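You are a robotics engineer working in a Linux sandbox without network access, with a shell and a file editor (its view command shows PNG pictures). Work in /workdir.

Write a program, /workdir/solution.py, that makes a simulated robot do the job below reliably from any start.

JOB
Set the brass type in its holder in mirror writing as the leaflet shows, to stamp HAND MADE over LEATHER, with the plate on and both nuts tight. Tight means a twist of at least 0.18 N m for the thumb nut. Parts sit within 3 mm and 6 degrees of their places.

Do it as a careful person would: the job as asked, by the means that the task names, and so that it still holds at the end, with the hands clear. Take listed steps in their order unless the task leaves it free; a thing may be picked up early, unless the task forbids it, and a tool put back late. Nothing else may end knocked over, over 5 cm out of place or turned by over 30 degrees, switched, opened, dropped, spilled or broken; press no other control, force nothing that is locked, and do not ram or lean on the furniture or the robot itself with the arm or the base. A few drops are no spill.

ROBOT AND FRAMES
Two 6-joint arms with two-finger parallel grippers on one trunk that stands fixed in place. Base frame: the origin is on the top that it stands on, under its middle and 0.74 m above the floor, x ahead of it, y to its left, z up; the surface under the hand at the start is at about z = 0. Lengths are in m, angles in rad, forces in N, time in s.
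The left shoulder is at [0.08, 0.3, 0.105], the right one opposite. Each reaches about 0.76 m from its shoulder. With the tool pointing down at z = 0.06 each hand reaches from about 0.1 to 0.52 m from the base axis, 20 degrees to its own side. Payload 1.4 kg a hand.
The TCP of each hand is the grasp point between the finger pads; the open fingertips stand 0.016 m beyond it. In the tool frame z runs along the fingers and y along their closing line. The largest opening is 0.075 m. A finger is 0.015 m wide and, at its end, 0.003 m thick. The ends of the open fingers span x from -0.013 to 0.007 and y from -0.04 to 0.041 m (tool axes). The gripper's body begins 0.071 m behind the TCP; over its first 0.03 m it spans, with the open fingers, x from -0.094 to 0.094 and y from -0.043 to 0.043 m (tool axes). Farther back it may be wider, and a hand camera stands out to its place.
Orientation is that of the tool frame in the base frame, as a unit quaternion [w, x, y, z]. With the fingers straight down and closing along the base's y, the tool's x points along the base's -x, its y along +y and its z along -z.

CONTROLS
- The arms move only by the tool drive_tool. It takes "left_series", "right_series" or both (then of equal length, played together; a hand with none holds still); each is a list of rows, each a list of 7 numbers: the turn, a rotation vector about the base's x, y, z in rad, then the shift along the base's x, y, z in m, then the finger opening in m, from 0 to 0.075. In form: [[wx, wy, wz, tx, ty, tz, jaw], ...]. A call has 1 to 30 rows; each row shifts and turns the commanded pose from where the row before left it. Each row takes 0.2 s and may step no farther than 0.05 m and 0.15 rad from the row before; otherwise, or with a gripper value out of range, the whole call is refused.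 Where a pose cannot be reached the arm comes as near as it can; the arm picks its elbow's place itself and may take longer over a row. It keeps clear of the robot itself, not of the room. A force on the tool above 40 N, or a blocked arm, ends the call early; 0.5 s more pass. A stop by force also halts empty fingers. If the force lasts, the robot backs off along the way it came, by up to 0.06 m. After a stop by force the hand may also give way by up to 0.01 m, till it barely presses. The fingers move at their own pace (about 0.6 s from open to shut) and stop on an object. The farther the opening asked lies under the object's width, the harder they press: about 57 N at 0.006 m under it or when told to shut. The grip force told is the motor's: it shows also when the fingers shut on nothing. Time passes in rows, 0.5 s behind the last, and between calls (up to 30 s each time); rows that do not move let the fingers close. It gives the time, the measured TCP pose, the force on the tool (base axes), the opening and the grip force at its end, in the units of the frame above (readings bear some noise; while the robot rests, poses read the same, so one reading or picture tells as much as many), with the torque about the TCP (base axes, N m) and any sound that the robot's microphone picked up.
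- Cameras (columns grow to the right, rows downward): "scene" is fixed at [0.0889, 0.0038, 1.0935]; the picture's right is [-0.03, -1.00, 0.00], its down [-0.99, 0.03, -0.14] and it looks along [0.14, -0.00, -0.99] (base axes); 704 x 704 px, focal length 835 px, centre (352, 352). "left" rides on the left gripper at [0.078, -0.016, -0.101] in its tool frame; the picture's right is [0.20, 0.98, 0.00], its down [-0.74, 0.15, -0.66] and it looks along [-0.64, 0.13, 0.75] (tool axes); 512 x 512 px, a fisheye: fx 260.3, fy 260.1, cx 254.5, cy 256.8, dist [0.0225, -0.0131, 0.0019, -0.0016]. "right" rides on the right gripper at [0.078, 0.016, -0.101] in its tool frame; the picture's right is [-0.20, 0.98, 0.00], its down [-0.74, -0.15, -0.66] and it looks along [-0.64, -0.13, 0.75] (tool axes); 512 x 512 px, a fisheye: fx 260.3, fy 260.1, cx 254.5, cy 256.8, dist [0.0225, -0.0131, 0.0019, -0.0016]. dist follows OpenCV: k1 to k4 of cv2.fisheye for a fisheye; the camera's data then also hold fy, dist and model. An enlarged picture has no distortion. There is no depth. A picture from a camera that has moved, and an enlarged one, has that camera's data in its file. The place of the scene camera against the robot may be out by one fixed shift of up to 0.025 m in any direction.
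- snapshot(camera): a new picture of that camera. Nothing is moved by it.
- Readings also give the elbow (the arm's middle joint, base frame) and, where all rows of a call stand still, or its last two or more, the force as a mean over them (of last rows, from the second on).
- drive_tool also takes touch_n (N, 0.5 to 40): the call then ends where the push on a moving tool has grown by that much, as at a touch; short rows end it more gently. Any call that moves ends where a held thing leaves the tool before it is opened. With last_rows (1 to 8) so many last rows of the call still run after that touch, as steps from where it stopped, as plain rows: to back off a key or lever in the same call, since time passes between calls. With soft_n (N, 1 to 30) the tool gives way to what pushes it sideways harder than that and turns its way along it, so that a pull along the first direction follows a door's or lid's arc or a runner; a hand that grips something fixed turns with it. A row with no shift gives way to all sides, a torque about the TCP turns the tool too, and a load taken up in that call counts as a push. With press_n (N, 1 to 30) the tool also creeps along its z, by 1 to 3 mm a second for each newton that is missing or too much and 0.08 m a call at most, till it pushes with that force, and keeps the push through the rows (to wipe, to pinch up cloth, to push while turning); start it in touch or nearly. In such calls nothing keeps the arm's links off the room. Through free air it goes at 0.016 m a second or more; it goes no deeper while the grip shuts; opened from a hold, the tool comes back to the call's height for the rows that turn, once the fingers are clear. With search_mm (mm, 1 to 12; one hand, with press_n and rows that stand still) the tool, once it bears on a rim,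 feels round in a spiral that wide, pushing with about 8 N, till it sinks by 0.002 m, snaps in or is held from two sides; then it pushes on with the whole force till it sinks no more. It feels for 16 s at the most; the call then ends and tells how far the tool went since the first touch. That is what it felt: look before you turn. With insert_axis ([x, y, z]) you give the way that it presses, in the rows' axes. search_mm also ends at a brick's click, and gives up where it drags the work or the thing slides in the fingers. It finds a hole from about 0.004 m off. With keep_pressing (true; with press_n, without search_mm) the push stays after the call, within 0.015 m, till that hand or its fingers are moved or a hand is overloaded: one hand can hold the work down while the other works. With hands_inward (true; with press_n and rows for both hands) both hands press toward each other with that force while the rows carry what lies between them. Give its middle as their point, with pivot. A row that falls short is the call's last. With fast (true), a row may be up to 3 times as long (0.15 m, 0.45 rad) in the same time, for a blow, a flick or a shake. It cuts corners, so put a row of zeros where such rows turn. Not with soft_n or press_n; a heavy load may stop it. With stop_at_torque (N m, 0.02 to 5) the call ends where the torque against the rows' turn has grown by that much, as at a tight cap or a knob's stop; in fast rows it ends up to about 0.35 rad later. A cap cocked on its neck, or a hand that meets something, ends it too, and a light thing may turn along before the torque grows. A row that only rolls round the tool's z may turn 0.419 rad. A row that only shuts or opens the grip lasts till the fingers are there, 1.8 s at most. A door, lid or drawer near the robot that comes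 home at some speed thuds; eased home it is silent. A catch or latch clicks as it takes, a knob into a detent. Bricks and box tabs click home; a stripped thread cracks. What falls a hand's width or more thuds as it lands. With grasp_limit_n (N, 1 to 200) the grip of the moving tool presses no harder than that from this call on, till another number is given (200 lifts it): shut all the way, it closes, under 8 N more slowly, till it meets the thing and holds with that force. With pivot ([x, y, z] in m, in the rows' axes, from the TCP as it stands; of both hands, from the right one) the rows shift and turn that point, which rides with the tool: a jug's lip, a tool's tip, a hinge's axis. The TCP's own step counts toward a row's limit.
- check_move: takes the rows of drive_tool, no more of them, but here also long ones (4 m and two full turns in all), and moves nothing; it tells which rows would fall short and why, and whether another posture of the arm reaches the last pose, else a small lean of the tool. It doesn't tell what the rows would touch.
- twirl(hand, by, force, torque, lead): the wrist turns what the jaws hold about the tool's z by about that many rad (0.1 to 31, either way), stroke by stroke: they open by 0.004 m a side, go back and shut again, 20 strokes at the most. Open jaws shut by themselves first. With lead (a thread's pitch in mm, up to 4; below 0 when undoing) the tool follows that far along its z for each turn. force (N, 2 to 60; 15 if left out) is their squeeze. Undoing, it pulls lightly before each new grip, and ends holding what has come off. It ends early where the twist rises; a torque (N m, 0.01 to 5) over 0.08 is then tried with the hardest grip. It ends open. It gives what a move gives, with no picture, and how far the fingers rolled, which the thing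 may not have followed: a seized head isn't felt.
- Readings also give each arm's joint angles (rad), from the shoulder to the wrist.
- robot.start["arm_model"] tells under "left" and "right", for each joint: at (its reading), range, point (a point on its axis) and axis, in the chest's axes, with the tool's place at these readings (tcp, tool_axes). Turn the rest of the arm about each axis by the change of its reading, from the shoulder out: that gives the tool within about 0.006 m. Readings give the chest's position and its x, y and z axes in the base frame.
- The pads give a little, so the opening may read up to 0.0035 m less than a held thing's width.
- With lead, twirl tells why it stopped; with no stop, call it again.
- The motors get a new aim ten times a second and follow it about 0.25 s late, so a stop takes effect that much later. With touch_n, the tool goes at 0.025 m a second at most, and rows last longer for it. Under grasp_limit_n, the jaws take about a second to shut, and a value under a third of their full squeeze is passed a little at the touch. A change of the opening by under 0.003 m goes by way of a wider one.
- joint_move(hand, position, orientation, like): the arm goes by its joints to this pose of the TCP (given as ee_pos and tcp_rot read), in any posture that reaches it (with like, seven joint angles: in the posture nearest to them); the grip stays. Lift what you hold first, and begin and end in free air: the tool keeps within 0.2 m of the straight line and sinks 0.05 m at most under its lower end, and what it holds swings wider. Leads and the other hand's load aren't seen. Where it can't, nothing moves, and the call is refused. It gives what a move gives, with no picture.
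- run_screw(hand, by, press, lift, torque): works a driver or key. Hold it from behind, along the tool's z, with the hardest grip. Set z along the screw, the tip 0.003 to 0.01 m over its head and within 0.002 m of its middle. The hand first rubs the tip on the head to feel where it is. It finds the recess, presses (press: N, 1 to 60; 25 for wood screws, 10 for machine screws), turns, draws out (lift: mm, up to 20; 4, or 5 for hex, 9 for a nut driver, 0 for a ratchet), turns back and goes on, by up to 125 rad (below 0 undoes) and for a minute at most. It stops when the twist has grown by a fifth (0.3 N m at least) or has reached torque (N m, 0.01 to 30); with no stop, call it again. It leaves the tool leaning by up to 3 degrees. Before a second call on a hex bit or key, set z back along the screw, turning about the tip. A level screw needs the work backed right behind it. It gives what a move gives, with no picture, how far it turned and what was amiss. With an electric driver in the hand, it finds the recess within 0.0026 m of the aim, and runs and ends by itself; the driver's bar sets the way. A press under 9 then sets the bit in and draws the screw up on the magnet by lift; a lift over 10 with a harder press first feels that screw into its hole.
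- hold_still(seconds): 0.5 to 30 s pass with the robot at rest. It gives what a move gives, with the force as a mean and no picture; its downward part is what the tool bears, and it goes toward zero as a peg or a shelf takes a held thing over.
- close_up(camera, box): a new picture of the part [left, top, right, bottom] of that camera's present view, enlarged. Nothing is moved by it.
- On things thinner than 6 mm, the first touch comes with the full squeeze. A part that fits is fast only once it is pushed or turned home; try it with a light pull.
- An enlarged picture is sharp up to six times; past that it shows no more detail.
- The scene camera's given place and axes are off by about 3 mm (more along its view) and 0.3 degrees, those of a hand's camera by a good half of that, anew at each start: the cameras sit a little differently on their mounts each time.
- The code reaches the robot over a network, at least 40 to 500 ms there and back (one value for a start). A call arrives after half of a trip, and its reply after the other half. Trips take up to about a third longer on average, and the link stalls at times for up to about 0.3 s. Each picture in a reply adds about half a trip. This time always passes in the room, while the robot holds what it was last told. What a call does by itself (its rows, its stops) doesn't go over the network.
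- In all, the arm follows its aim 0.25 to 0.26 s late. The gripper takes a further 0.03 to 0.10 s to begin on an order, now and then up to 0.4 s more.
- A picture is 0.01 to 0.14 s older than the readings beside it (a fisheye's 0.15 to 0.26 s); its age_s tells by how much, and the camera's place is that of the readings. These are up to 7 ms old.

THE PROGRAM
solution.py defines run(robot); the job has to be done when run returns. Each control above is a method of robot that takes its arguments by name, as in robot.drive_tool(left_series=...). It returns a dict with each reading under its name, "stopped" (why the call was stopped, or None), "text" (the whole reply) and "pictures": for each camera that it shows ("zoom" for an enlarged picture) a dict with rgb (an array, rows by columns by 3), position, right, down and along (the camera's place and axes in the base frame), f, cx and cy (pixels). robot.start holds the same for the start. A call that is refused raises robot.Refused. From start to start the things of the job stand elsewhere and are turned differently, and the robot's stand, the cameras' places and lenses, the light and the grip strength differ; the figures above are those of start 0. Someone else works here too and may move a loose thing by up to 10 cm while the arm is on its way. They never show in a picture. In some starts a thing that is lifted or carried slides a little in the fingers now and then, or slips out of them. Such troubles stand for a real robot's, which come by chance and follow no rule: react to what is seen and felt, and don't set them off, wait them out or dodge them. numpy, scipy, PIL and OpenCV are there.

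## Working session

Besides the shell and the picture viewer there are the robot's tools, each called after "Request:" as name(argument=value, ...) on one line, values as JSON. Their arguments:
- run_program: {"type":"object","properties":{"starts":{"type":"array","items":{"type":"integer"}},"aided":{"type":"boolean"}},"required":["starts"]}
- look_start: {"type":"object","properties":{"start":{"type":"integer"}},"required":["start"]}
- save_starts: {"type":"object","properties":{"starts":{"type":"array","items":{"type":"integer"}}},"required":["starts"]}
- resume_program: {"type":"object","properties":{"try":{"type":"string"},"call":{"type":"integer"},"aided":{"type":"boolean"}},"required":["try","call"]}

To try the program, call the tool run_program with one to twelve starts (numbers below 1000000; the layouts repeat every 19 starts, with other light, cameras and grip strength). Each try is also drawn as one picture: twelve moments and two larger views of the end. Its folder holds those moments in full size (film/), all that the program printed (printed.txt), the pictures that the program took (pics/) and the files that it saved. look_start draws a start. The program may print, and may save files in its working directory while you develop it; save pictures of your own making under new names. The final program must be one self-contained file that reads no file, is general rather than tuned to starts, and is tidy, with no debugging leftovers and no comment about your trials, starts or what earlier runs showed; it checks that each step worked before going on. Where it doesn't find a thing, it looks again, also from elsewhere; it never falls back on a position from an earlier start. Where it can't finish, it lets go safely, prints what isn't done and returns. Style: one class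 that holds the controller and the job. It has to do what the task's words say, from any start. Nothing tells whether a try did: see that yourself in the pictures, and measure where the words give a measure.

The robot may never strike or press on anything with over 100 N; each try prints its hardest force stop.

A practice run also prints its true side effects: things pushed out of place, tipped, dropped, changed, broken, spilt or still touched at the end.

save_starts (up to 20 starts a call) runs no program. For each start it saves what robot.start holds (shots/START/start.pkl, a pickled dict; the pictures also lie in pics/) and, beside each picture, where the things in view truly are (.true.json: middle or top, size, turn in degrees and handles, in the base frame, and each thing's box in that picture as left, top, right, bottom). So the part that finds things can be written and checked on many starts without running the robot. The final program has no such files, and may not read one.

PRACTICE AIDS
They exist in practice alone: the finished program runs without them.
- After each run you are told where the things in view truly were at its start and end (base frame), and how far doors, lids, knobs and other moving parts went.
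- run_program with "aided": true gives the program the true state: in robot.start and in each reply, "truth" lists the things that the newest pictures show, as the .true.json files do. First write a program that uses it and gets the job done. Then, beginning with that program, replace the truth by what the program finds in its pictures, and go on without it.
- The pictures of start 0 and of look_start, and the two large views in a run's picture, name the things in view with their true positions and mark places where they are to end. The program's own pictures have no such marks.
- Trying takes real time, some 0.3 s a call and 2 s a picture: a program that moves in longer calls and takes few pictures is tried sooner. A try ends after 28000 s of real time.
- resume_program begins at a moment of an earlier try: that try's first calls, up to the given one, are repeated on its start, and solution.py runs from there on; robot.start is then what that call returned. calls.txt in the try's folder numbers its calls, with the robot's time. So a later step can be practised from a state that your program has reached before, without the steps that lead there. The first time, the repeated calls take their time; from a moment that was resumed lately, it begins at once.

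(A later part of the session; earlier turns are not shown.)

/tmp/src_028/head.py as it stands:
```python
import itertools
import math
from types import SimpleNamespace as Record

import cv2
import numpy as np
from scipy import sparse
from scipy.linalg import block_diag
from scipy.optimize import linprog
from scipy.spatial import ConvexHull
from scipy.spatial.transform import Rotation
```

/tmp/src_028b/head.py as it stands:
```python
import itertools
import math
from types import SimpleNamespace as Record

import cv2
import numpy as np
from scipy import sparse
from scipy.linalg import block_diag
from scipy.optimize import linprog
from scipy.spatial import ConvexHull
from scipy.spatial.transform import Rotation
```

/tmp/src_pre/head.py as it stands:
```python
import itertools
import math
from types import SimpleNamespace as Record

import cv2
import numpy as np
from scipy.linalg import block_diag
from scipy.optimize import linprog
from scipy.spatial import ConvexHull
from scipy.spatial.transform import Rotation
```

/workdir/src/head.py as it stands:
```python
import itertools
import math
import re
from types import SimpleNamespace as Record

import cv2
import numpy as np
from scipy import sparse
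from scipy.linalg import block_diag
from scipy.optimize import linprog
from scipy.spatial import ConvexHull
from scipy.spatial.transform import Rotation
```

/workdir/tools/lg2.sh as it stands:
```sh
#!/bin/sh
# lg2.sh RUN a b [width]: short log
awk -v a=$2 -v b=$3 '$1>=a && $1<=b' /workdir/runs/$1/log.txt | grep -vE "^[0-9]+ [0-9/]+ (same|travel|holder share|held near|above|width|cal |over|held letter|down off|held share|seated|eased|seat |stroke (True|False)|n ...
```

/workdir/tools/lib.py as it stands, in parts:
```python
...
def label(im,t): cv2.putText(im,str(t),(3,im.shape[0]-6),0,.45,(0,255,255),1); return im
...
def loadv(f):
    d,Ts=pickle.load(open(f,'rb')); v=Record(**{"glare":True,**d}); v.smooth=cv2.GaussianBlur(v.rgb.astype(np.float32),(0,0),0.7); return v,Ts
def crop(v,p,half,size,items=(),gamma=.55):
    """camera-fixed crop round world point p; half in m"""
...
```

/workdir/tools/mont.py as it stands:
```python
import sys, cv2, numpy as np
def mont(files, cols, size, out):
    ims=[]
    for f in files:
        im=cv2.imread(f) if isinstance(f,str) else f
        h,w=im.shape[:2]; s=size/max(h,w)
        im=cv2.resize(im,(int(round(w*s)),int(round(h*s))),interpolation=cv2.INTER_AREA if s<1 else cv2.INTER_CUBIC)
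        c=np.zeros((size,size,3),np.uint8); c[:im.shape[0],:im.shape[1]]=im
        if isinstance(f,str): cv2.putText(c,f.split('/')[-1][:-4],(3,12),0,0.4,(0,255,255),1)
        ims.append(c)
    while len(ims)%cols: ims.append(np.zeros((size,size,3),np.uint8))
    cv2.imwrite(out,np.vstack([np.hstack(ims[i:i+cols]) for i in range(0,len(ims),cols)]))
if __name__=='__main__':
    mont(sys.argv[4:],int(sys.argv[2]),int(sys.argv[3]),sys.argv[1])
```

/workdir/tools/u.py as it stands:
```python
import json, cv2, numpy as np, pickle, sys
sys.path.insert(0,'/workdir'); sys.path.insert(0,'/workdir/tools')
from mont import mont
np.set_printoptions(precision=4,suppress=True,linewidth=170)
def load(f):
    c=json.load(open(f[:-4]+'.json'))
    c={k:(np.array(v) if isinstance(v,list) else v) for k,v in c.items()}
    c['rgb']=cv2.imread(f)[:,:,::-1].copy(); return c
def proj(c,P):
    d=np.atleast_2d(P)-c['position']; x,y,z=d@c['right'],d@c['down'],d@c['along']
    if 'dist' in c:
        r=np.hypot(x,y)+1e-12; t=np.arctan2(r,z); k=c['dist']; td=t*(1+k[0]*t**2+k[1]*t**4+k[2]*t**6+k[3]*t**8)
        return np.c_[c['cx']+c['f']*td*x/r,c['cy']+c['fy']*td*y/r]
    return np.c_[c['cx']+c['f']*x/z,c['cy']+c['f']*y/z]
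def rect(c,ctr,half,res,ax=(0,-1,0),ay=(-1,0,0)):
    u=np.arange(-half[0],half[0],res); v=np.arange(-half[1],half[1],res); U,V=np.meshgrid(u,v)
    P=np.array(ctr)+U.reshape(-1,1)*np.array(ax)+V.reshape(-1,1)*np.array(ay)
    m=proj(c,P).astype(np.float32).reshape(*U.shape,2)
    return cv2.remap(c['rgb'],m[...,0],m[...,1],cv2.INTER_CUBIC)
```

```bash
cd /workdir; for s in 54 60 71; do echo == $s; sh tools/lg2.sh 032_start$s 0 999 110| grep -v "askew nut\|sweep.*\[\]$" | head -62; done
```

```text
== 54
12 3 plate 1.0 [0.441 0.116 0.026]
12 7 holder [0.95, 0.95, 0.28, 0.32, 0.34, 0.35, 0.32, 0.36]
12 21 survey []
30 32 calibrated [1 1 1 1 1 1 1 1 1 1 1 1]
51 43 calibrated [1 1 1 1 1 1 1 1 1 1 1 1]
53 43 take plate left moves 1 cost 1.29 [0.441 0.116 0.027] tool pitch 21 side 0 head 90
57 44 relocate None None score 0.95 [-1.6 -0.7 1. 1. -0.1 -0.1] 
63 44 DROP plate 0.7
65 44 slip left [0.356 0.123 0.081]
66 44 TROUBLE a part slipped out of the fingers
80 47 plate 0.95 [0.353 0.122 0.037]
80 60 survey []
80 65 take plate left moves 2 cost 3.93 [0.353 0.122 0.037] tool pitch -13 side 9 head -88
83 66 relocate None None score 0.86 [-4.7 0.8 -6.6 4.7 0.1 -0.2] ASKEW
86 71 TROUBLE the grip missed a plate
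100 74 plate 0.98 [0.344 0.118 0.031]
100 91 survey []
100 95 take plate right moves 2 cost 4.67 [0.344 0.118 0.031] tool pitch 37 side 5 head -93
104 96 relocate None None score 0.95 [-0.4 0.7 2.2 0.8 0.1 -0.2] ASKEW
108 97 stage 0 [0.44 0.116 0.027] tip 0 pitch 37 side -0 head -90
115 97 relocate None None score 0.96 [-0.7 0.5 0.5 0.4 -0.2 0.2] 
118 97 take plate left moves 1 cost 2.18 [0.44 0.115 0.028] tool pitch 0 side 0 head -90
121 98 relocate None None score 0.94 [-3.7 -1.7 0.5 -1.1 -0.4 -0.1] 
121 98 take plate left moves 1 cost 1.82 [0.442 0.112 0.028] tool pitch -0 side -1 head -90
123 98 relocate None None score 0.97 [ 1.6 0.6 -0.6 0.2 0.4 0. ] 
123 98 take plate left moves 1 cost 1.36 [0.441 0.113 0.027] tool pitch -0 side 1 head 90
125 99 relocate None None score 0.96 [ 0.4 1. 0.4 2.3 -0.2 -0.1] 
139 101 pushed [-0.57 0.12 2.99 0.59 0.89 -0.2 ]
142 101 plate share 0.92 [ 0.28 -0.11 -0.41 0.43 0.41 -0.22]
142 101 take nut left moves 1 cost 0.70 [0.276 0.497 0.005] tool pitch 0 side -0 head 152
145 101 relocate None None score 0.75 [ 3.2 -0.5 1.3 -0.2 0.3 1.8] 
150 102 DROP nut 1.0
152 102 slip left [0.318 0.243 0.085]
153 102 TROUBLE a part slipped out of the fingers
168 117 survey []
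168 117 take nut left moves 1 cost 1.16 [0.339 0.296 0.017] tool pitch -0 side -0 head -119
171 120 tipped 0.71 58 rest 0.68 47
171 120 relocate None None score 0.71 [ 2.4 0.3 -1.3 0.9 1.2 3.8] ASKEW
175 120 stage 0 [0.325 0.316 0.02 ] tip 2 pitch -0 side 0 head -123
182 121 relocate None None score 0.73 [-1.9 -1.3 1.7 -0.1 0.3 -2.1] 
183 121 take nut left moves 1 cost 0.65 [0.324 0.316 0.017] tool pitch -0 side 0 head -122
186 121 relocate None None score 0.72 [ 0. -0.9 1.2 0.1 -0.2 -0.5] 
199 123 pushed [-0.28 -0.74 7.86 -0.04 -0.49 -0.29]
203 123 pushed [-0.58 0.05 1.9 -0.09 0.12 0.1 ]
207 124 pushed [-0.32 -1.81 9.07 -0.12 -0.44 0.02]
211 125 pushed [-1.15 0.35 -0.23 -0.24 0.09 -0.04]
215 125 pushed [-0.71 -0.15 0.7 0.16 0.23 -0.35]
219 126 pushed [-0.67 -0.15 0.89 -0.04 0.15 -0. ]
223 127 pushed [-0.24 0. 1.09 0.01 0.16 -0.13]
227 127 pushed [-0.61 -0.09 -0.05 0.16 -0.08 -0.17]
231 128 pushed [-1.12 0.24 1.45 -0.05 -0.2 -0.05]
235 128 pushed [-0.61 -0.1 -0.15 0.25 0.29 -0.24]
239 129 pushed [-0.59 -1.15 8.98 -0.11 -0.21 -0.09]
243 129 pushed [-0.57 -0.13 0.79 0.15 0.05 -0.01]
247 130 pushed [ 1.41 -0.09 9.1 -0.12 -0.16 -0.11]
247 130 TROUBLE a nut does not go on
266 138 holder [0.92, 0.93, 0.36, 0.35, 0.27, 0.27, 0.33, 0.31]
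266 151 survey []
266 151 take nut right moves 1 cost 1.40 [ 0.262 -0.253 0.005] tool pitch -0 side 0 head 89
269 152 relocate None None score 0.80 [-0.4 -2.3 1. 1.1 0.2 -4.1] 
279 153 pushed [ 0.1 -1.42 4.5 0.51 -0.13 0.19]
281 153 stroke right 29
== 60
12 3 plate 0.98 [ 0.334 -0.136 0.024]
12 8 holder [0.96, 0.96, 0.61, 0.42, 0.41, 0.52, 0.49, 0.49]
12 21 survey []
32 32 calibrated [1 1 1 1 1 1 1 1 1 1 1 1]
56 43 calibrated [1 1 1 1 1 1 1 1 1 1 1 1]
56 44 take plate right moves 1 cost 0.75 [ 0.333 -0.135 0.027] tool pitch 14 side -0 head -90
59 44 relocate None None score 0.96 [-0.2 0.5 0.5 1.4 0.2 -0. ] 
66 45 DROP plate 1.0
68 45 slip right [ 0.211 -0.138 0.086]
69 45 TROUBLE a part slipped out of the fingers
82 48 plate 0.63 [ 0.231 -0.136 0.035]
82 51 plate 0.63 [ 0.231 -0.136 0.035]
82 54 plate 0.99 [ 0.232 -0.136 0.035]
82 66 survey []
82 66 take plate left moves 2 cost 3.62 [ 0.232 -0.136 0.035] tool pitch 29 side -23 head 102
86 67 relocate None None score 0.91 [ 0.5 2.2 1.3 0.7 -0.6 -0. ] ASKEW
90 68 stage 0 [ 0.333 -0.135 0.027] tip 0 pitch 29 side -0 head 90
97 68 relocate None None score 0.98 [ 0.1 0.3 1. 0.6 -0. 0. ] 
97 68 take plate left moves 1 cost 0.95 [ 0.332 -0.135 0.028] tool pitch 29 side -1 head 91
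99 68 relocate None None score 0.98 [-0.7 1.2 -0.2 0.4 -0.1 -0.1] 
119 70 pushed [ 1.54 1.55 6.29 -0.7 0.18 0.29]
122 70 plate share 0.95 [-1.42 -0.85 0.96 -0.11 1.02 0.03]
122 70 TROUBLE the plate is not flat on the holder
137 75 plate 0.99 [ 0.202 -0.135 0.034]
137 89 survey []
137 94 take plate right moves 2 cost 4.54 [ 0.202 -0.135 0.034] tool pitch 37 side 1 head -90
141 94 relocate None None score 0.93 [ 0.1 0.5 -0.8 -0.5 0.4 -0.1] ASKEW
141 99 take plate right moves 2 cost 3.83 [ 0.202 -0.135 0.033] tool pitch -13 side -0 head 107
145 99 relocate None None score 0.95 [-2. -0.5 -0.2 1.3 -0.5 -0.3] ASKEW
149 105 stage 0 [ 0.333 -0.135 0.027] tip 0 pitch -13 side -0 head -88
157 106 relocate None None score 0.96 [12.5 0.1 2.1 -0.6 -0.2 -0.3] 
157 106 take plate right moves 1 cost 1.55 [ 0.333 -0.148 0.029] tool pitch -24 side -1 head 90
161 107 relocate None None score 0.97 [-0.6 0.6 -2.4 1.5 0.2 -0.2] 
169 107 TROUBLE the holder is not where it was
187 115 holder [0.97, 0.97, 0.6, 0.97, 0.45, 0.42, 0.43, 0.41]
187 126 survey []
187 126 take plate right moves 1 cost 2.00 [ 0.333 -0.147 0.027] tool pitch 7 side -1 head -90
191 127 relocate None None score 0.95 [-1.1 1.1 1.7 -2.4 0.1 -0.5] 
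191 127 take plate right moves 1 cost 1.59 [ 0.334 -0.146 0.028] tool pitch 21 side 2 head -91
193 128 relocate None None score 0.97 [-0.7 -0.2 -0.4 0.6 -0.1 -0. ] 
193 128 take plate right moves 1 cost 1.06 [ 0.334 -0.146 0.028] tool pitch -0 side 1 head -91
195 128 relocate None None score 0.97 [ 0.9 0.3 0.2 -0.3 -0.2 0. ] 
208 130 pushed [-0.11 -0.6 3.09 -0.56 0.03 -0.03]
211 130 plate share 0.92 [-2.12 -0.42 0.12 -0.31 -0.75 -0.2 ]
211 130 take nut right moves 1 cost 0.74 [ 0.28 -0.512 0.005] tool pitch -0 side -0 head 30
213 131 relocate None None score 0.75 [-2.2 1.3 0.4 -0. -0.5 2.3] 
213 131 take nut right moves 1 cost 0.60 [ 0.278 -0.51 0.005] tool pitch -0 side 0 head 62
215 131 relocate None None score 0.72 [ 0.4 -0.9 -1. 0.1 0.4 -2.6] 
269 135 TROUBLE there is no free way for the hand
287 152 survey []
288 152 take nut right moves 1 cost 1.10 [ 0.279 -0.511 0.005] tool pitch 0 side 0 head 179
291 153 relocate None None score 0.78 [ 2. 3. 0.7 -0.2 0.4 -0.3] 
292 153 take nut right moves 1 cost 0.85 [ 0.281 -0.508 0.005] tool pitch -0 side -0 head 119
295 153 relocate None None score 0.74 [-1. -1.4 0.3 1.3 -0.1 0.6] 
296 154 take nut right moves 1 cost 0.62 [ 0.28 -0.509 0.005] tool pitch -0 side 1 head 180
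299 154 relocate None None score 0.75 [-0. 0.8 0.6 -1.6 0.1 -1.3] 
321 157 pushed [ 1.31 -0.27 6.02 -0.04 0.06 0.28]
323 157 stroke right 30
382 158 stopped stopped in row 23 (right hand): the torque grew by the amount asked; the commanded pose is now
400 158 firm True [0.11 0.13 0.19 0.17 0.16 0.23 0.34 0.3 0.36 0.38 0.46]
404 159 Traceback (most recent call last):
== 71
12 4 plate 0.96 [ 0.345 -0.099 0.025]
12 7 holder [0.46, 0.38, 0.4, 0.43, 0.33, 0.33, 0.3, 0.34]
16 9 holder [0.66, 0.5, 0.51, 0.39, 0.62, 0.45, 0.56, 0.62]
16 25 survey []
32 34 calibrated [1 1 1 1 1 1]
54 44 calibrated [1 1 1 1 1 1]
57 58 relocate None None score 0.94 [-0.6 0.2 0.4 -0.4 -0.5 -0.1] 
57 75 TROUBLE no part that is needed is found within reach
70 77 plate 0.95 [ 0.345 -0.099 0.025]
70 82 holder [0.47, 0.4, 0.38, 0.43, 0.34, 0.34, 0.33, 0.31]
70 100 survey []
73 117 relocate None None score 0.96 [ 0.5 -0.3 -0.9 -1.4 -0.2 0. ] 
73 134 TROUBLE no part that is needed is found within reach
86 138 plate 0.95 [ 0.345 -0.099 0.025]
86 143 holder [0.48, 0.4, 0.38, 0.43, 0.34, 0.33, 0.32, 0.38]
86 163 survey []
89 180 relocate None None score 0.85 [ 1.2 -0.2 0. 0.5 -0. -0.2] 
89 195 TROUBLE no part that is needed is found within reach
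102 198 plate 0.95 [ 0.345 -0.099 0.025]
102 202 holder [0.46, 0.4, 0.41, 0.36, 0.33, 0.34, 0.34, 0.33]
102 219 survey []
```

```bash
cd /workdir; for d in runs/02[0168]_start* runs/032_start*; do awk -v d=$d '/take nut/{n=1; printf "\n%s T(%s %s %s %s)", substr(d,6), $5, $7, $11,$12 $13} /take plate/{n=0} n&&/pushed/{gsub(/\[/," "); printf " %s", $6} n&&/slip|DROP|stage|pulled/{printf " %s", $3} n&&/firm/{printf " firm%s",$4}' $d/log.txt; done 2>/dev/null | grep -E "\) +[-0-9a-zA-Z]" | cut -c1-190
```

```text
020_start0 T(right 1 0.204 -0.4010.005]) 3.86 firmFalse firmFalse
020_start0 T(left 1 0.089 0.017]tool) 5.18 firmFalse firmFalse
026_start21 T(left 1 0.299 0.017]tool) 10.86 5.08 firmTrue
026_start21 T(right 1 0.217 -0.340.005]) 4.58 firmTrue
026_start24 T(right 1 0.404 -0.4140.005]) 1.68 5.98
026_start24 T(left 1 0.241 0.017]tool) 4.98 firmTrue
026_start32 T(left 1 0.38 0.005]tool) 9.32 4.87 firmTrue
026_start32 T(right 2 0.213 -0.3670.013]) stage
026_start32 T(left 1 0.057 0.017]tool) 3.73
026_start34 T(right 1 0.268 -0.230.017]) 8.89 8.9 4.98 firmTrue
026_start34 T(left 2 0.145 0.014]tool) stage
026_start34 T(left 1 0.148 0.017]tool) 5.07 firmTrue
028_start42 T(right 1 0.372 -0.2410.017]) 4.42 firmTrue
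028_start42 T(left 1 0.131 0.017]tool) 6.28 firmTrue
028_start46 T(left 1 0.204 0.017]tool) 8.63 5.15 firmTrue
028_start46 T(right 1 0.224 -0.170.017]) 2.95 firmTrue
028_start48 T(right 1 0.421 -0.3130.017]) 5.43 firmTrue
028_start48 T(right 1 0.106 0.005]tool) 8.32 5.31 firmTrue
028_start49 T(right 1 0.183 -0.1860.017]) 5.28 firmTrue
028_start49 T(left 2 0.271 0.005]tool) stage
028_start49 T(left 1 0.101 0.017]tool) 5.53 firmTrue
028_start50 T(right 1 0. 0.017]tool) 4.82 firmTrue
028_start50 T(right 1 0.467 -0.4680.017]) 4. firmTrue
028_start55 T(right 1 0.236 -0.170.017]) 4.18 firmTrue
028_start55 T(left 1 0.235 0.017]tool) 4.66 firmTrue
032_start107 T(right 1 0. 0.017]tool) DROP slip TROUBLE
032_start107 T(right 1 0.445 -0.4660.017]) 7.06
032_start107 T(right 0 0.305 -0.0730.043]) stage
032_start107 T(right 1 0.017 0.017]tool) 4.16 firmTrue
032_start47 T(left 1 0.226 0.017]tool) DROP slip TROUBLE
032_start47 T(left 1 0.141 0.017]tool) 7.2 5.06 firmTrue
032_start54 T(left 1 0.497 0.005]tool) DROP slip TROUBLE
032_start54 T(left 1 0.296 0.017]tool) stage
032_start54 T(left 1 0.316 0.017]tool) 7.86 1.9 9.07 -0.23 0.7 0.89 1.09 -0.05 1.45 -0.15 8.98 0.79 9.1
032_start54 T(right 1 0.262 -0.2530.005]) 4.5 firmTrue
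032_start58 T(left 2 0.033 -0.1240.005]) stage
032_start58 T(left 1 0.118 -0.1350.005]) DROP slip TROUBLE
032_start58 T(left 1 0.159 -0.0370.005]) 6.92
032_start60 T(right 1 0.28 -0.5090.005]) 6.02 firmTrue
032_start70 T(left 1 0.39 0.005]tool) DROP slip TROUBLE
032_start70 T(left 1 0.034 0.017]tool) 5.34 firmTrue
032_start70 T(right 2 0.221 -0.3590.013]) stage
032_start70 T(left 1 0.035 0.017]tool) 7.45 -0.46 0.84 0.17 9.03 8.93 9.37 8.96 0.07 8.93
032_start72 T(left 0 0.144 0.012]tool) stage
032_start72 T(left 1 0.148 0.017]tool) DROP slip TROUBLE
032_start72 T(left 0 0.064 0.02]) stage
032_start72 T(right 1 0.295 -0.2350.017]) 7.96 slip TROUBLE
032_start72 T(right 0 0.147 -0.0830.032]) stage
032_start72 T(left 1 0.14 0.017]tool) 9.73 7.84 8.95 9.15 8.6 5.5
```

```bash
cd /workdir; ls runs/032_start54/ | grep -E "rel" | tr '\n' ' '; ls runs/032_start70/ | grep -E "rel" | tr '\n' ' '; sed -n '/^NUT/,/^$/p' src/b_parts.py; cat tools/lib.py | head -40
```

```text
s0057_rel.jpg s0083_rel.jpg s0104_rel.jpg s0115_rel.jpg s0121_rel.jpg s0123_rel.jpg s0125_rel.jpg s0145_rel.jpg s0171_rel.jpg s0182_rel.jpg s0186_rel.jpg s0269_rel.jpg v0057_rel.pkl v0083_rel.pkl v0104_rel.pkl v0115_rel.pkl v0121_rel.pkl v0123_rel.pkl v0125_rel.pkl v0145_rel.pkl v0171_rel.pkl v0182_rel.pkl v0186_rel.pkl v0269_rel.pkl s0054_rel.jpg s0084_rel.jpg s0087_rel.jpg s0091_rel.jpg s0102_rel.jpg s0104_rel.jpg s0106_rel.jpg s0108_rel.jpg s0110_rel.jpg s0133_rel.jpg s0161_rel.jpg s0260_rel.jpg s0264_rel.jpg s0268_rel.jpg s0272_rel.jpg s0287_rel.jpg s0294_rel.jpg v0054_rel.pkl v0084_rel.pkl v0087_rel.pkl v0091_rel.pkl v0102_rel.pkl v0104_rel.pkl v0106_rel.pkl v0108_rel.pkl v0110_rel.pkl v0133_rel.pkl v0161_rel.pkl v0260_rel.pkl v0264_rel.pkl v0268_rel.pkl v0272_rel.pkl v0287_rel.pkl v0294_rel.pkl NUT_RADIUS,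 NUT_HALF = 0.01275, 0.0051
NUT_RIMS = [(NUT_RADIUS, 0.00425), (0.0119, NUT_HALF), (0.00395, NUT_HALF)]
NUT_CORNERS = np.vstack([at_height(ring(r), s * z) for r, z in NUT_RIMS[:2] for s in (1, -1)])
NUT = model([hull(NUT_CORNERS)], 0.0011, [loop(ring(r, 48), s * z) for r, z in NUT_RIMS for s in (1, -1)],
            rods=[(at_height([(0, 0)] * 2, (-0.004, 0.004)), NUT_RADIUS)])
NUT_KNURLED = with_edges(NUT, [at_height([xy, xy], (-0.004, 0.004)) for xy in ring(NUT_RADIUS)], 0.0011, [])
NUT_FACES = without_edges(NUT, lambda p: abs(p[:, 2]) < 0.005)

NUT_RESTS = [np.eye(3), rx(np.pi / 2)]
import os; os.environ['OMP_NUM_THREADS']='1'; os.environ['OPENBLAS_NUM_THREADS']='1'
import glob, sys, pickle, json, time
sys.path.insert(0,'/workdir/tools')
from mont import mont
from u import load
_src=''.join(open(_f).read() for _f in ['/workdir/src/head.py']+sorted(glob.glob('/workdir/src/[a-z]_*.py')))
_f='/tmp/cat_src.py'; open(_f,'w').write(_src); exec(compile(_src,_f,'exec'))
def quatR(q): return Rotation.from_quat([q[1],q[2],q[3],q[0]]).as_matrix()
def draw(view,shape,T,size=400,pad=1.3,im=None,col=(0,255,0)):
    P,_,_=seen_edges(view,shape,T); P=P if len(P) else shape.points; uv=pixels(view,apply(T,P)); ok=in_view(view,uv)
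    if ok.any(): uv=uv[ok]
    c=(uv.min(0)+uv.max(0))/2; h=max((uv.max(0)-uv.min(0)).max()/2*pad,10); s=size/(2*h)
    M=np.array([[s,0,size/2-s*c[0]],[0,s,size/2-s*c[1]]]); im=cv2.warpAffine(np.ascontiguousarray(view.rgb[:,:,::-1]),M,(size,size),flags=cv2.INTER_CUBIC)
    im=(255*(im/255.)**0.75).astype(np.uint8)
    for p in uv@M[:,:2].T+M[:,2]: cv2.circle(im,tuple(np.round(p*8).astype(int)),7,(0,0,255),-1,cv2.LINE_AA,3)
    return im
def label(im,t): cv2.putText(im,str(t),(3,im.shape[0]-6),0,.45,(0,255,255),1); return im
def closed(o,z): return at_height(np.r_[o,o[:1]],z)

np.set_printoptions(precision=4,suppress=True,linewidth=170)
def scenes(): return dict(sorted({int(f.split('start')[1].split('/')[0]):f for f in glob.glob('/workdir/runs/00[78]_start*/log.pkl')}.items()))
MMDEG=np.array([1e3]*3+[180/np.pi]*3); VERB=[0]
def note(*a):
    if VERB[0]: print(*a,flush=True)
def shot(*a): pass
def tool_note(T): return 'pitch %.0f side %.0f head %.0f'%(np.degrees(math.atan2(-T[2,0],-T[2,2])),np.degrees(math.asin(T[2,1])),np.degrees(math.atan2(T[1,0],T[0,0])))
def loadv(f):
    d,Ts=pickle.load(open(f,'rb')); v=Record(**{"glare":True,**d}); v.smooth=cv2.GaussianBlur(v.rgb.astype(np.float32),(0,0),0.7); return v,Ts
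def crop(v,p,half,size,items=(),gamma=.55):
    """camera-fixed crop round world point p; half in m"""
    c=pixels(v,np.array([p]))[0]; s=size/(2*half/pixel_size(v,p)); M=np.array([[s,0,size/2-s*c[0]],[0,s,size/2-s*c[1]]])
    im=cv2.warpAffine(np.ascontiguousarray(v.rgb[:,:,::-1]),M,(size,size),flags=cv2.INTER_CUBIC); im=(255*(im/255.)**gamma).astype(np.uint8)
    for (shape,T),col in zip(items,[(0,0,255),(0,255,0)]*9):
        P,_,ex=seen_edges(v,shape,T)
        for q,e in zip(pixels(v,apply(T,P))@M[:,:2].T+M[:,2],ex): cv2.circle(im,tuple(np.round(q*8).astype(int)),8,col if e==1 else (255,255,0),-1,cv2.LINE_AA,3)
    return im
```

```bash
cd /workdir; cat > /tmp/q2.py <<'E'
exec(open('/workdir/tools/lib.py').read())
ims=[]
for r,n,t in [('032_start54',145,'orig'),('032_start54',171,'dropped BAD'),('032_start54',182,'BAD'),('032_start54',186,'BAD'),('032_start54',269,'ok'),('032_start70',133,'orig'),('032_start70',161,'dropped ok'),('032_start70',287,'BAD'),('032_start70',294,'BAD'),('032_start70',260,'edge')]:
    v,Ts=loadv(f'/workdir/runs/{r}/v{n:04d}_rel.pkl'); ims.append(label(crop(v,Ts[0][:3,3],.018,300,gamma=.9),f'{r[-2:]} {n} {t}'))
cv2.imwrite('/tmp/m.png',np.vstack([np.hstack(ims[:5]),np.hstack(ims[5:])]))
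E
python3 /tmp/q2.py
```

```text
(no output)
```

View /tmp/m.png

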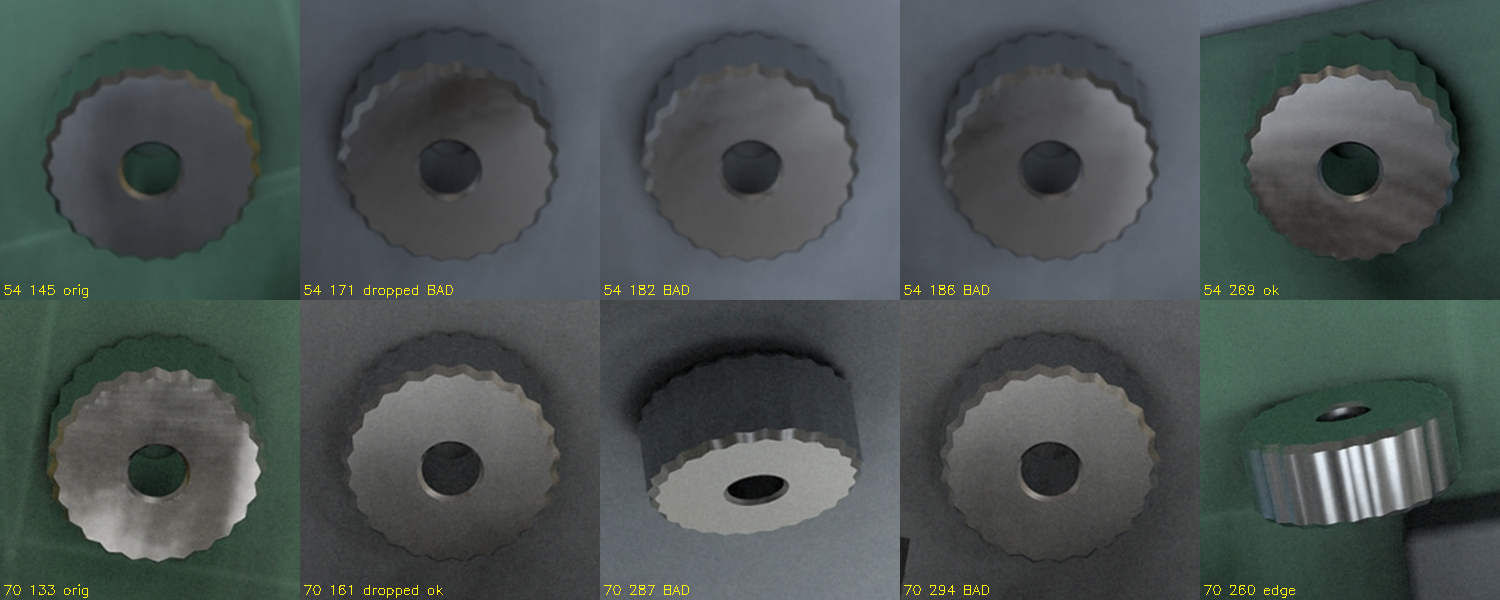

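```bash
cd /workdir; grep -h -B3 "missed a plate" runs/032_start*/log.txt | grep -E "width|down off"; sh tools/lg2.sh 026_start24 0 9999 | grep -A12 "take nut right moves 1 cost.*0.404" | head -30; python3 tools/mont.py /tmp/m.png 3 520 runs/032_start58/s0080_rel.jpg runs/032_start54/s0083_rel.jpg runs/032_start118/s0097_rel.jpg runs/032_start118/s0146_rel.jpg runs/032_start71/pics/000_scene.png runs/032_start71/s0057_rel.jpg
```

```text
98 254/603/135 down off [ 0.3 -0.1 -0.3  0.2  0.  -0. ]
99 255/607/135 width 36.3 of 58.4
147 403/1073/300 down off [ 0.6  1.3 -0.2 -0.1 -0.1  0.3]
148 405/1076/300 width 36.6 of 58.4
84 226/439/71 down off [ 0.3 -1.3 -0.2  0.2  0.2 -0.2]
85 227/442/71 width 34.6 of 58.4
81 200/430/77 down off [-1.2  1.3  0.3  0.1  0.1  0.1]
82 201/433/77 width 36.4 of 58.4
471 238 take nut right moves 1 cost 0.71 [ 0.404 -0.414 0.005] tool pitch -0 side 1 head -151
473 238 relocate None None score 0.80 [ 1.2 -2.6 1.5 -1.3 0.2 -2.1] 
483 241 pushed [ 2.34 1.73 1.68 -0.75 -0.26 -0.18]
487 243 pushed [ 0.2 0.77 5.98 0.42 -0.29 -0.12]
489 243 stroke right 30
492 243 TROUBLE a nut is not on its stud
505 296 holder [0.82, 0.88, 0.57, 0.6, 0.55, 0.58, 0.47, 0.47, 0.51, 0.51, 0.28, 0.27, 0.28, 0.29, 0.47, 0.47]
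505 315 survey []
505 316 take nut left moves 1 cost 1.20 [0.246 0.241 0.017] tool pitch -0 side 0 head 120
507 316 relocate None None score 0.70 [0.8 0.2 0.8 0. 0.7 2.2] 
519 320 pushed [ 0.7 -0.29 4.98 0.13 -0.02 -0.01]
521 320 stroke left 29
575 324 stopped stopped in row 3 (left hand): the torque grew by the amount asked; the commanded pose is now the measure
```

View /tmp/m.png

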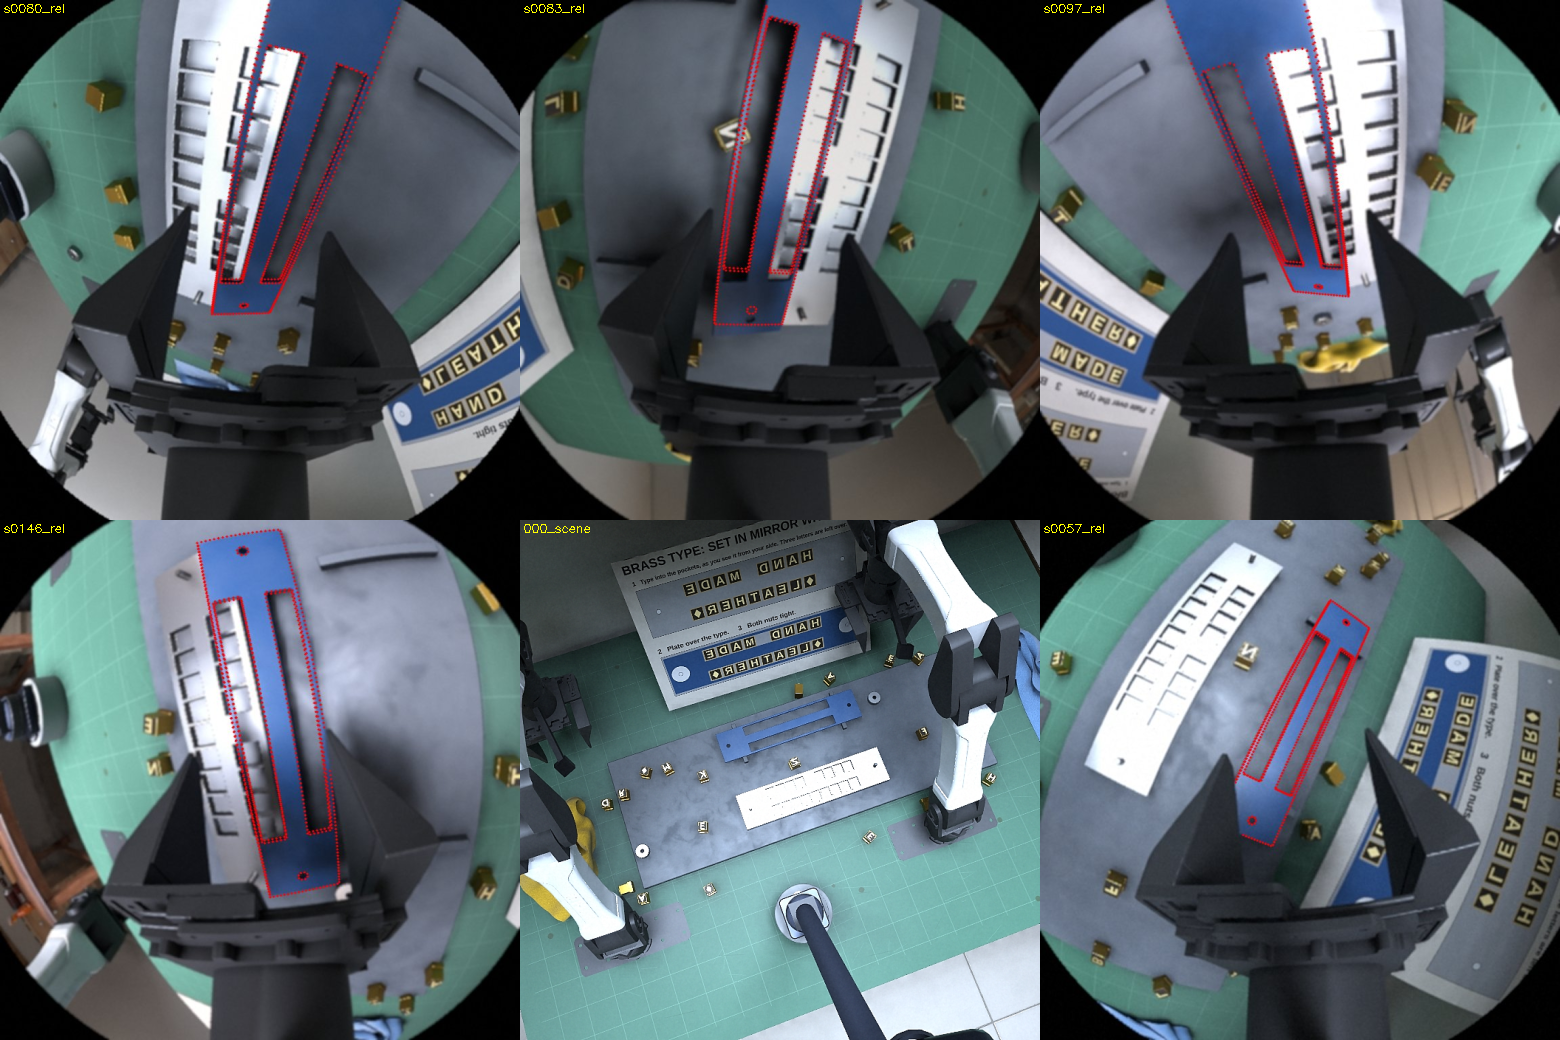

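```bash
cd /workdir; cat src/d_arm.py | sed -n 1,101p; cat src/b_parts.py | cut -c1-160 | sed -n 1,87p | grep -v "^    \"\|^ *[\"']." ; grep -h "cal \|calibrated" runs/032_start71/log.txt | head -16
```

```text
# ---------------------------------------------------------------- the arms
# Joint angles are zero with the upper arm upright, the forearm level and the fingers down.

SIDE = {"left": 1, "right": -1}
LINKS = np.array([(0.06, 0.3, 0.064), (0.02, 0, 0.041), (0, 0, 0.264), (0.245, 0, 0.06), (0, 0, -0.074), (0, 0, 0)])
JOINT_TURNS = (rz, ry, ry, ry, rx, rz)
WRIST_TO_TCP = np.array([-0.0441, 0, -0.1663])
LOWEST = np.array([-2.58, -1.536, -1.536, -3.107, -1.536, -2.059])
HIGHEST = np.array([2.58, 2.059, 1.483, -0.035, 1.536, 2.059])
EASY_REACH = np.maximum(LOWEST + 0.1, (-9, -9, -0.9, -9, -9, -9)), HIGHEST - 0.1
# How far the true arm may be from its readings: joint zeros, sag, its base, its camera's mount.
JOINT_ERROR, SAG, BASE_ERROR, MOUNT_ERROR = slice(0, 6), slice(6, 9), slice(9, 15), slice(15, 21)
ERROR_SPREAD = np.r_[[0.035] * 6, [0.02] * 3, [0.018] * 3, [0.02] * 3, [0.0015] * 3, [0.004] * 3]


def joint_frames(side, q):
    """The places of the six joints, and the tool's pose."""
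    R, p, places = np.eye(3), np.zeros(3), []
    for link, joint_turn, a in zip(LINKS * [1, side, 1], JOINT_TURNS, q):
        p = p + R @ link
        R = R @ joint_turn(a)
        places.append(p)
    return np.array(places), pose(R @ DOWN, p + R @ WRIST_TO_TCP)


def joint_angles(side, T):
    """The joint angles for a pose of the tool; beyond its reach, those of the stretched arm."""
    M = T[:3, :3] @ DOWN
    x, y, z = T[:3, 3] - M @ WRIST_TO_TCP - (0.06, 0.3 * side, 0.105)
    heading = math.atan2(y, x)
    N = rz(-heading) @ M
    pitch = math.atan2(N[0, 2], N[2, 2])
    r, z = math.hypot(x, y) - 0.02 + 0.074 * math.sin(pitch), z + 0.074 * math.cos(pitch)
    upper, fore = 0.264, math.hypot(0.245, 0.06)
    bend = math.acos(min(1, max(-1, (r * r + z * z - upper ** 2 - fore ** 2) / (2 * upper * fore))))
    shoulder = math.atan2(r, z) - math.atan2(fore * math.sin(bend), upper + fore * math.cos(bend))
    elbow = bend - math.atan2(0.245, 0.06)
    return np.array([heading, shoulder, elbow, pitch - shoulder - elbow, math.asin(-N[1, 2]),
                     math.atan2(N[1, 0], N[1, 1])])


def joint_error(q, error):
    """How far the joints truly are from their readings q."""
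    pitch = q[1] + q[2] + q[3]
    hand = -0.15 * math.sin(pitch)
    forearm = 0.245 * math.cos(q[1] + q[2]) + 0.06 * math.sin(q[1] + q[2]) + hand
    levers = np.array([0.264 * math.sin(q[1]) + forearm - 0.35, forearm - 0.2, hand])
    return error[JOINT_ERROR] + np.r_[0, error[SAG] * levers, 0, 0]


def true_tool(arm, q, error=None):
    error = arm.error if error is None else error
    return twist(error[BASE_ERROR]) @ joint_frames(arm.side, q + joint_error(q, error))[1]


def true_camera(arm, q, error=None):
    error = arm.error if error is None else error
    return true_tool(arm, q, error) @ arm.mount @ twist(error[MOUNT_ERROR])


def readings_for(arm, T):
    """The joint readings at which the tool truly has the pose T."""
    q = joint_angles(arm.side, arm.from_world @ T)
    return q - joint_error(q, arm.error)


def leeway(q):
    """How far the arm is from its nearest limit, in rad."""
    return min((q - LOWEST).min(), (HIGHEST - q).min(), q[2] + 1.0)


def slopes(function, x):
    """A function's value and its derivatives."""
    value = function(x)
    return value, np.transpose([function(x + 1e-6 * e) - value for e in np.eye(len(x))]) * 1e6


def sighting_error(arm, q, mark, seen, x):
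    """The twist between a landmark as seen and as the arm's and the landmark's errors x have it."""
    return twist_of(inv(seen) @ inv(true_camera(arm, q, x[:-6])) @ mark.pose @ twist(x[-6:]))


def solve_arm(arm, marks, sightings):
    """Sets the arm's errors from sightings of landmarks; tells which of the sightings agree with them."""
    n = len(ERROR_SPREAD)
    prior = block_diag(np.diag(ERROR_SPREAD ** -2.0), *[np.linalg.inv(m.cov) for m in marks])
    x = np.r_[arm.error, np.zeros(6 * len(marks))]
    for tolerance in (1e6, 1e4, 300, 60, 20, 20):
        information, pull, agree = prior.copy(), -prior @ x, []
        for q, k, fit in sightings:
            slots = np.r_[:n, n + 6 * k:n + 6 * k + 6]
            error, J = slopes(lambda y: sighting_error(arm, q, marks[k], fit.pose, y), x[slots])
            A = adjoint(inv(fit.pose) @ inv(arm.mount))
            weight = np.linalg.inv(16 * fit.cov + A @ spread(0.0005, 0.15) @ A.T)
            agree.append(error @ weight @ error < 40)
            weight /= 1 + error @ weight @ error / tolerance
            information[np.ix_(slots, slots)] += J.T @ weight @ J
            pull[slots] -= J.T @ weight @ error
        x += np.linalg.solve(information, pull)
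    arm.error, arm.from_world = x[:n], inv(twist(x[BASE_ERROR]))
    return agree
# ---------------------------------------------------------------- the parts

# The raised letters as seen from above, as outlines in tenths of a millimetre.
GLYPHS = {
OUTLINES = {letter: [np.array(o.split(), float).reshape(-1, 2) * 0.983e-4 for o in outlines]
            for letter, outlines in GLYPHS.items()}

# A piece of type: the origin is in its middle, z points to its face and y to the letter's head.
PIECE_BOTTOM, PIECE_FLANGE, PIECE_SHOULDER, PIECE_FACE = -0.0125, -0.0048, 0.01169, 0.0133
PIECE_BLOCKS = [((-0.00782, 0.00782), (-0.00981, 0.00981), (PIECE_BOTTOM, PIECE_FLANGE)),
                ((-0.0078, 0.0078), (-0.00785, 0.00785), (PIECE_FLANGE, PIECE_SHOULDER))]
LETTER_FIELD = box((-0.006, 0.006), (-0.006, 0.006), (PIECE_SHOULDER, PIECE_FACE))
PIECE_CORNERS = np.vstack([box_corners(*block) for block in PIECE_BLOCKS])
PIECES = {letter: without_edges(model([box(*block) for block in PIECE_BLOCKS], 0.001, [], PIECE_BLOCKS, 0.00062,
                                      drawn=sides((0.00729, 0.00729), PIECE_SHOULDER) + [loop(o, PIECE_FACE) for o in outlines]),
                                lambda p: (abs(p[:, 2] - PIECE_FLANGE) < 0.0005) & (abs(p[:, 1]) < 0.007) & (abs(p[:, 0]) > 0.007))
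          for letter, outlines in {**OUTLINES, None: []}.items()}

# The holder: the origin is in the middle of its top, x runs along it and y toward the row with the gap.
SPARES = "BFK"      # the leaflet says that these are left over
ROWS = {0.017: "HAND MADE"[::-1], -0.017: "*LEATHER*"[::-1]}
POCKETS = {(0.019 * (k - 4), y): letter for y, row in ROWS.items() for k, letter in enumerate(row) if letter != " "}
POCKET_HALF, POCKET_DEPTH = (0.0085, 0.0105), 0.008
STUDS, STUD_HEIGHT = [(-0.122, 0.0), (0.122, 0.0)], 0.013
HOLDER_HALF, HOLDER_THICKNESS = (0.14, 0.033), 0.017
HOLDER = model([box((-0.14, 0.14), (-0.033, 0.033), (-HOLDER_THICKNESS, 0))]
               + [cylinder(0.003, (0, STUD_HEIGHT - 0.001), c) for c in STUDS], 0.003,
               sides(HOLDER_HALF, 0) + sides(HOLDER_HALF, -HOLDER_THICKNESS)
               + [side for c in POCKETS for side in sides(POCKET_HALF, 0, c)]
               + [loop(ring(0.002, centre=c), STUD_HEIGHT) for c in STUDS],
               rods=[(at_height([c, c], (0.001, 0.011)), 0.003) for c in STUDS],
               sunk=[side for c in POCKETS for side in sides(POCKET_HALF, -POCKET_DEPTH, c)],
               openings=[rectangle(POCKET_HALF, c) for c in POCKETS])

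MIDDLE_POCKET = model([], 0.001, sides(POCKET_HALF, 0, (0, -0.017))[::2])      # the row opposite has its gap here

# The plate: the origin is in the middle of its top.
PLATE_HALF, PLATE_THICKNESS, WINDOW_HALF = (0.138, 0.0292), 0.004, (0.0855, 0.00915)
PLATE_BARS = [rectangle((0.138, 0.00785))] + [r for s in (1, -1) for r in (rectangle((0.02625, 0.0292), (s * 0.11175, 0)),
                                                                           rectangle((0.138, 0.0015), (0, s * 0.0277)))]
PLATE_OUTLINES = [rectangle(PLATE_HALF)] + [rectangle(WINDOW_HALF, (0, y)) for y in ROWS] \
    + [ring(0.0038, centre=c) for c in STUDS]
PLATE = model([hull(np.r_[at_height(bar, 0), at_height(bar, -PLATE_THICKNESS)]) for bar in PLATE_BARS], 0.003,
              [loop(o, z) for o in PLATE_OUTLINES for z in (0, -PLATE_THICKNESS)])

# A thumb nut: the origin is in its middle.
NUT_RADIUS, NUT_HALF = 0.01275, 0.0051
NUT_RIMS = [(NUT_RADIUS, 0.00425), (0.0119, NUT_HALF), (0.00395, NUT_HALF)]
NUT_CORNERS = np.vstack([at_height(ring(r), s * z) for r, z in NUT_RIMS[:2] for s in (1, -1)])
NUT = model([hull(NUT_CORNERS)], 0.0011, [loop(ring(r, 48), s * z) for r, z in NUT_RIMS for s in (1, -1)],
            rods=[(at_height([(0, 0)] * 2, (-0.004, 0.004)), NUT_RADIUS)])
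NUT_KNURLED = with_edges(NUT, [at_height([xy, xy], (-0.004, 0.004)) for xy in ring(NUT_RADIUS)], 0.0011, [])
NUT_FACES = without_edges(NUT, lambda p: abs(p[:, 2]) < 0.005)

# The slab that the work lies on: the origin is in the middle of its top, x runs along it.
SLAB_HALF, SLAB_TOP = (0.349, 0.1243), 0.012
SLAB = model([box((-0.35, 0.35), (-0.125, 0.125), (-SLAB_TOP, 0))], 0.008, sides(SLAB_HALF, 0))
BARS = [box((x - 0.004, x + 0.004), (0.035, 0.115), (0, 0.011)) for x in (-0.1, 0.1)]     # the plate starts on these
PLATE_ON_BARS = shift(y=0.075, z=0.011 + PLATE_THICKNESS)

# The leaflet's board: the origin is in the middle of its foot, x runs along the foot and y points behind it.
LEAFLET_LEAN = pose(rx(np.radians(-28)))
LEAFLET_CORNERS = apply(LEAFLET_LEAN, box_corners((-0.21, 0.21), (0.001,), (0, 0.305)))
LEAFLET = model([hull(np.r_[LEAFLET_CORNERS, box_corners((-0.21, 0.21), (0.29,), (0,))])], 0.008,
                [apply(LEAFLET_LEAN @ pose(rx(np.pi / 2)), side)
                 for half, middle in (((0.21, 0.1525), 0.1525), ((0.19, 0.044), 0.076), ((0.19, 0.045), 0.207))
                 for side in sides(half, 0, (0, middle))])

# The ways in which the small parts can lie at rest.
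PIECE_RESTS = [np.eye(3), ry(np.pi / 2), rx(np.radians(97)), rx(np.pi)]
NUT_RESTS = [np.eye(3), rx(np.pi / 2)]
18 40/137/25 cal left 0 share 0.00 0 
18 40/137/26 cal left 1 share 0.98 736 [-15.5  17.1  10.3  -3.3   4.8  -2.7]
21 48/152/27 cal left 0 share 0.00 0 
21 48/153/27 cal left 1 share 0.92 783 [-0.7  5.   8.5 -0.5  0.1 -0.4]
23 52/160/28 cal left 0 share 0.00 0 
23 52/161/29 cal left 1 share 0.97 828 [ 0.5 -2.2 -2.7 -0.9  0.5  0.2]
26 59/174/29 cal left 0 share 0.00 0 
26 59/174/30 cal left 1 share 0.79 696 [ 2.  -2.2  0.9 -0.8  0.6  0.2]
29 67/187/31 cal left 0 share 0.00 0 
29 67/188/31 cal left 1 share 0.90 677 [-1.2  0.4 -2.7  0.9  0.9  0.1]
32 73/199/32 cal left 0 share 0.00 0 
32 73/199/33 cal left 1 share 0.83 727 [-1.6 -2.2 -2.1 -2.   0.7  0. ]
32 73/200/33 cal left 0 share 0.00 0 
32 73/200/33 cal left 1 share 0.95 773 [-0.8  1.  -0.1 -0.4  0.3 -0.1]
32 73/200/33 cal left 0 share 0.00 0 
32 73/200/33 cal left 1 share 0.92 783 [ 1.   0.9  0.8  0.1 -0.3 -0.2]
```

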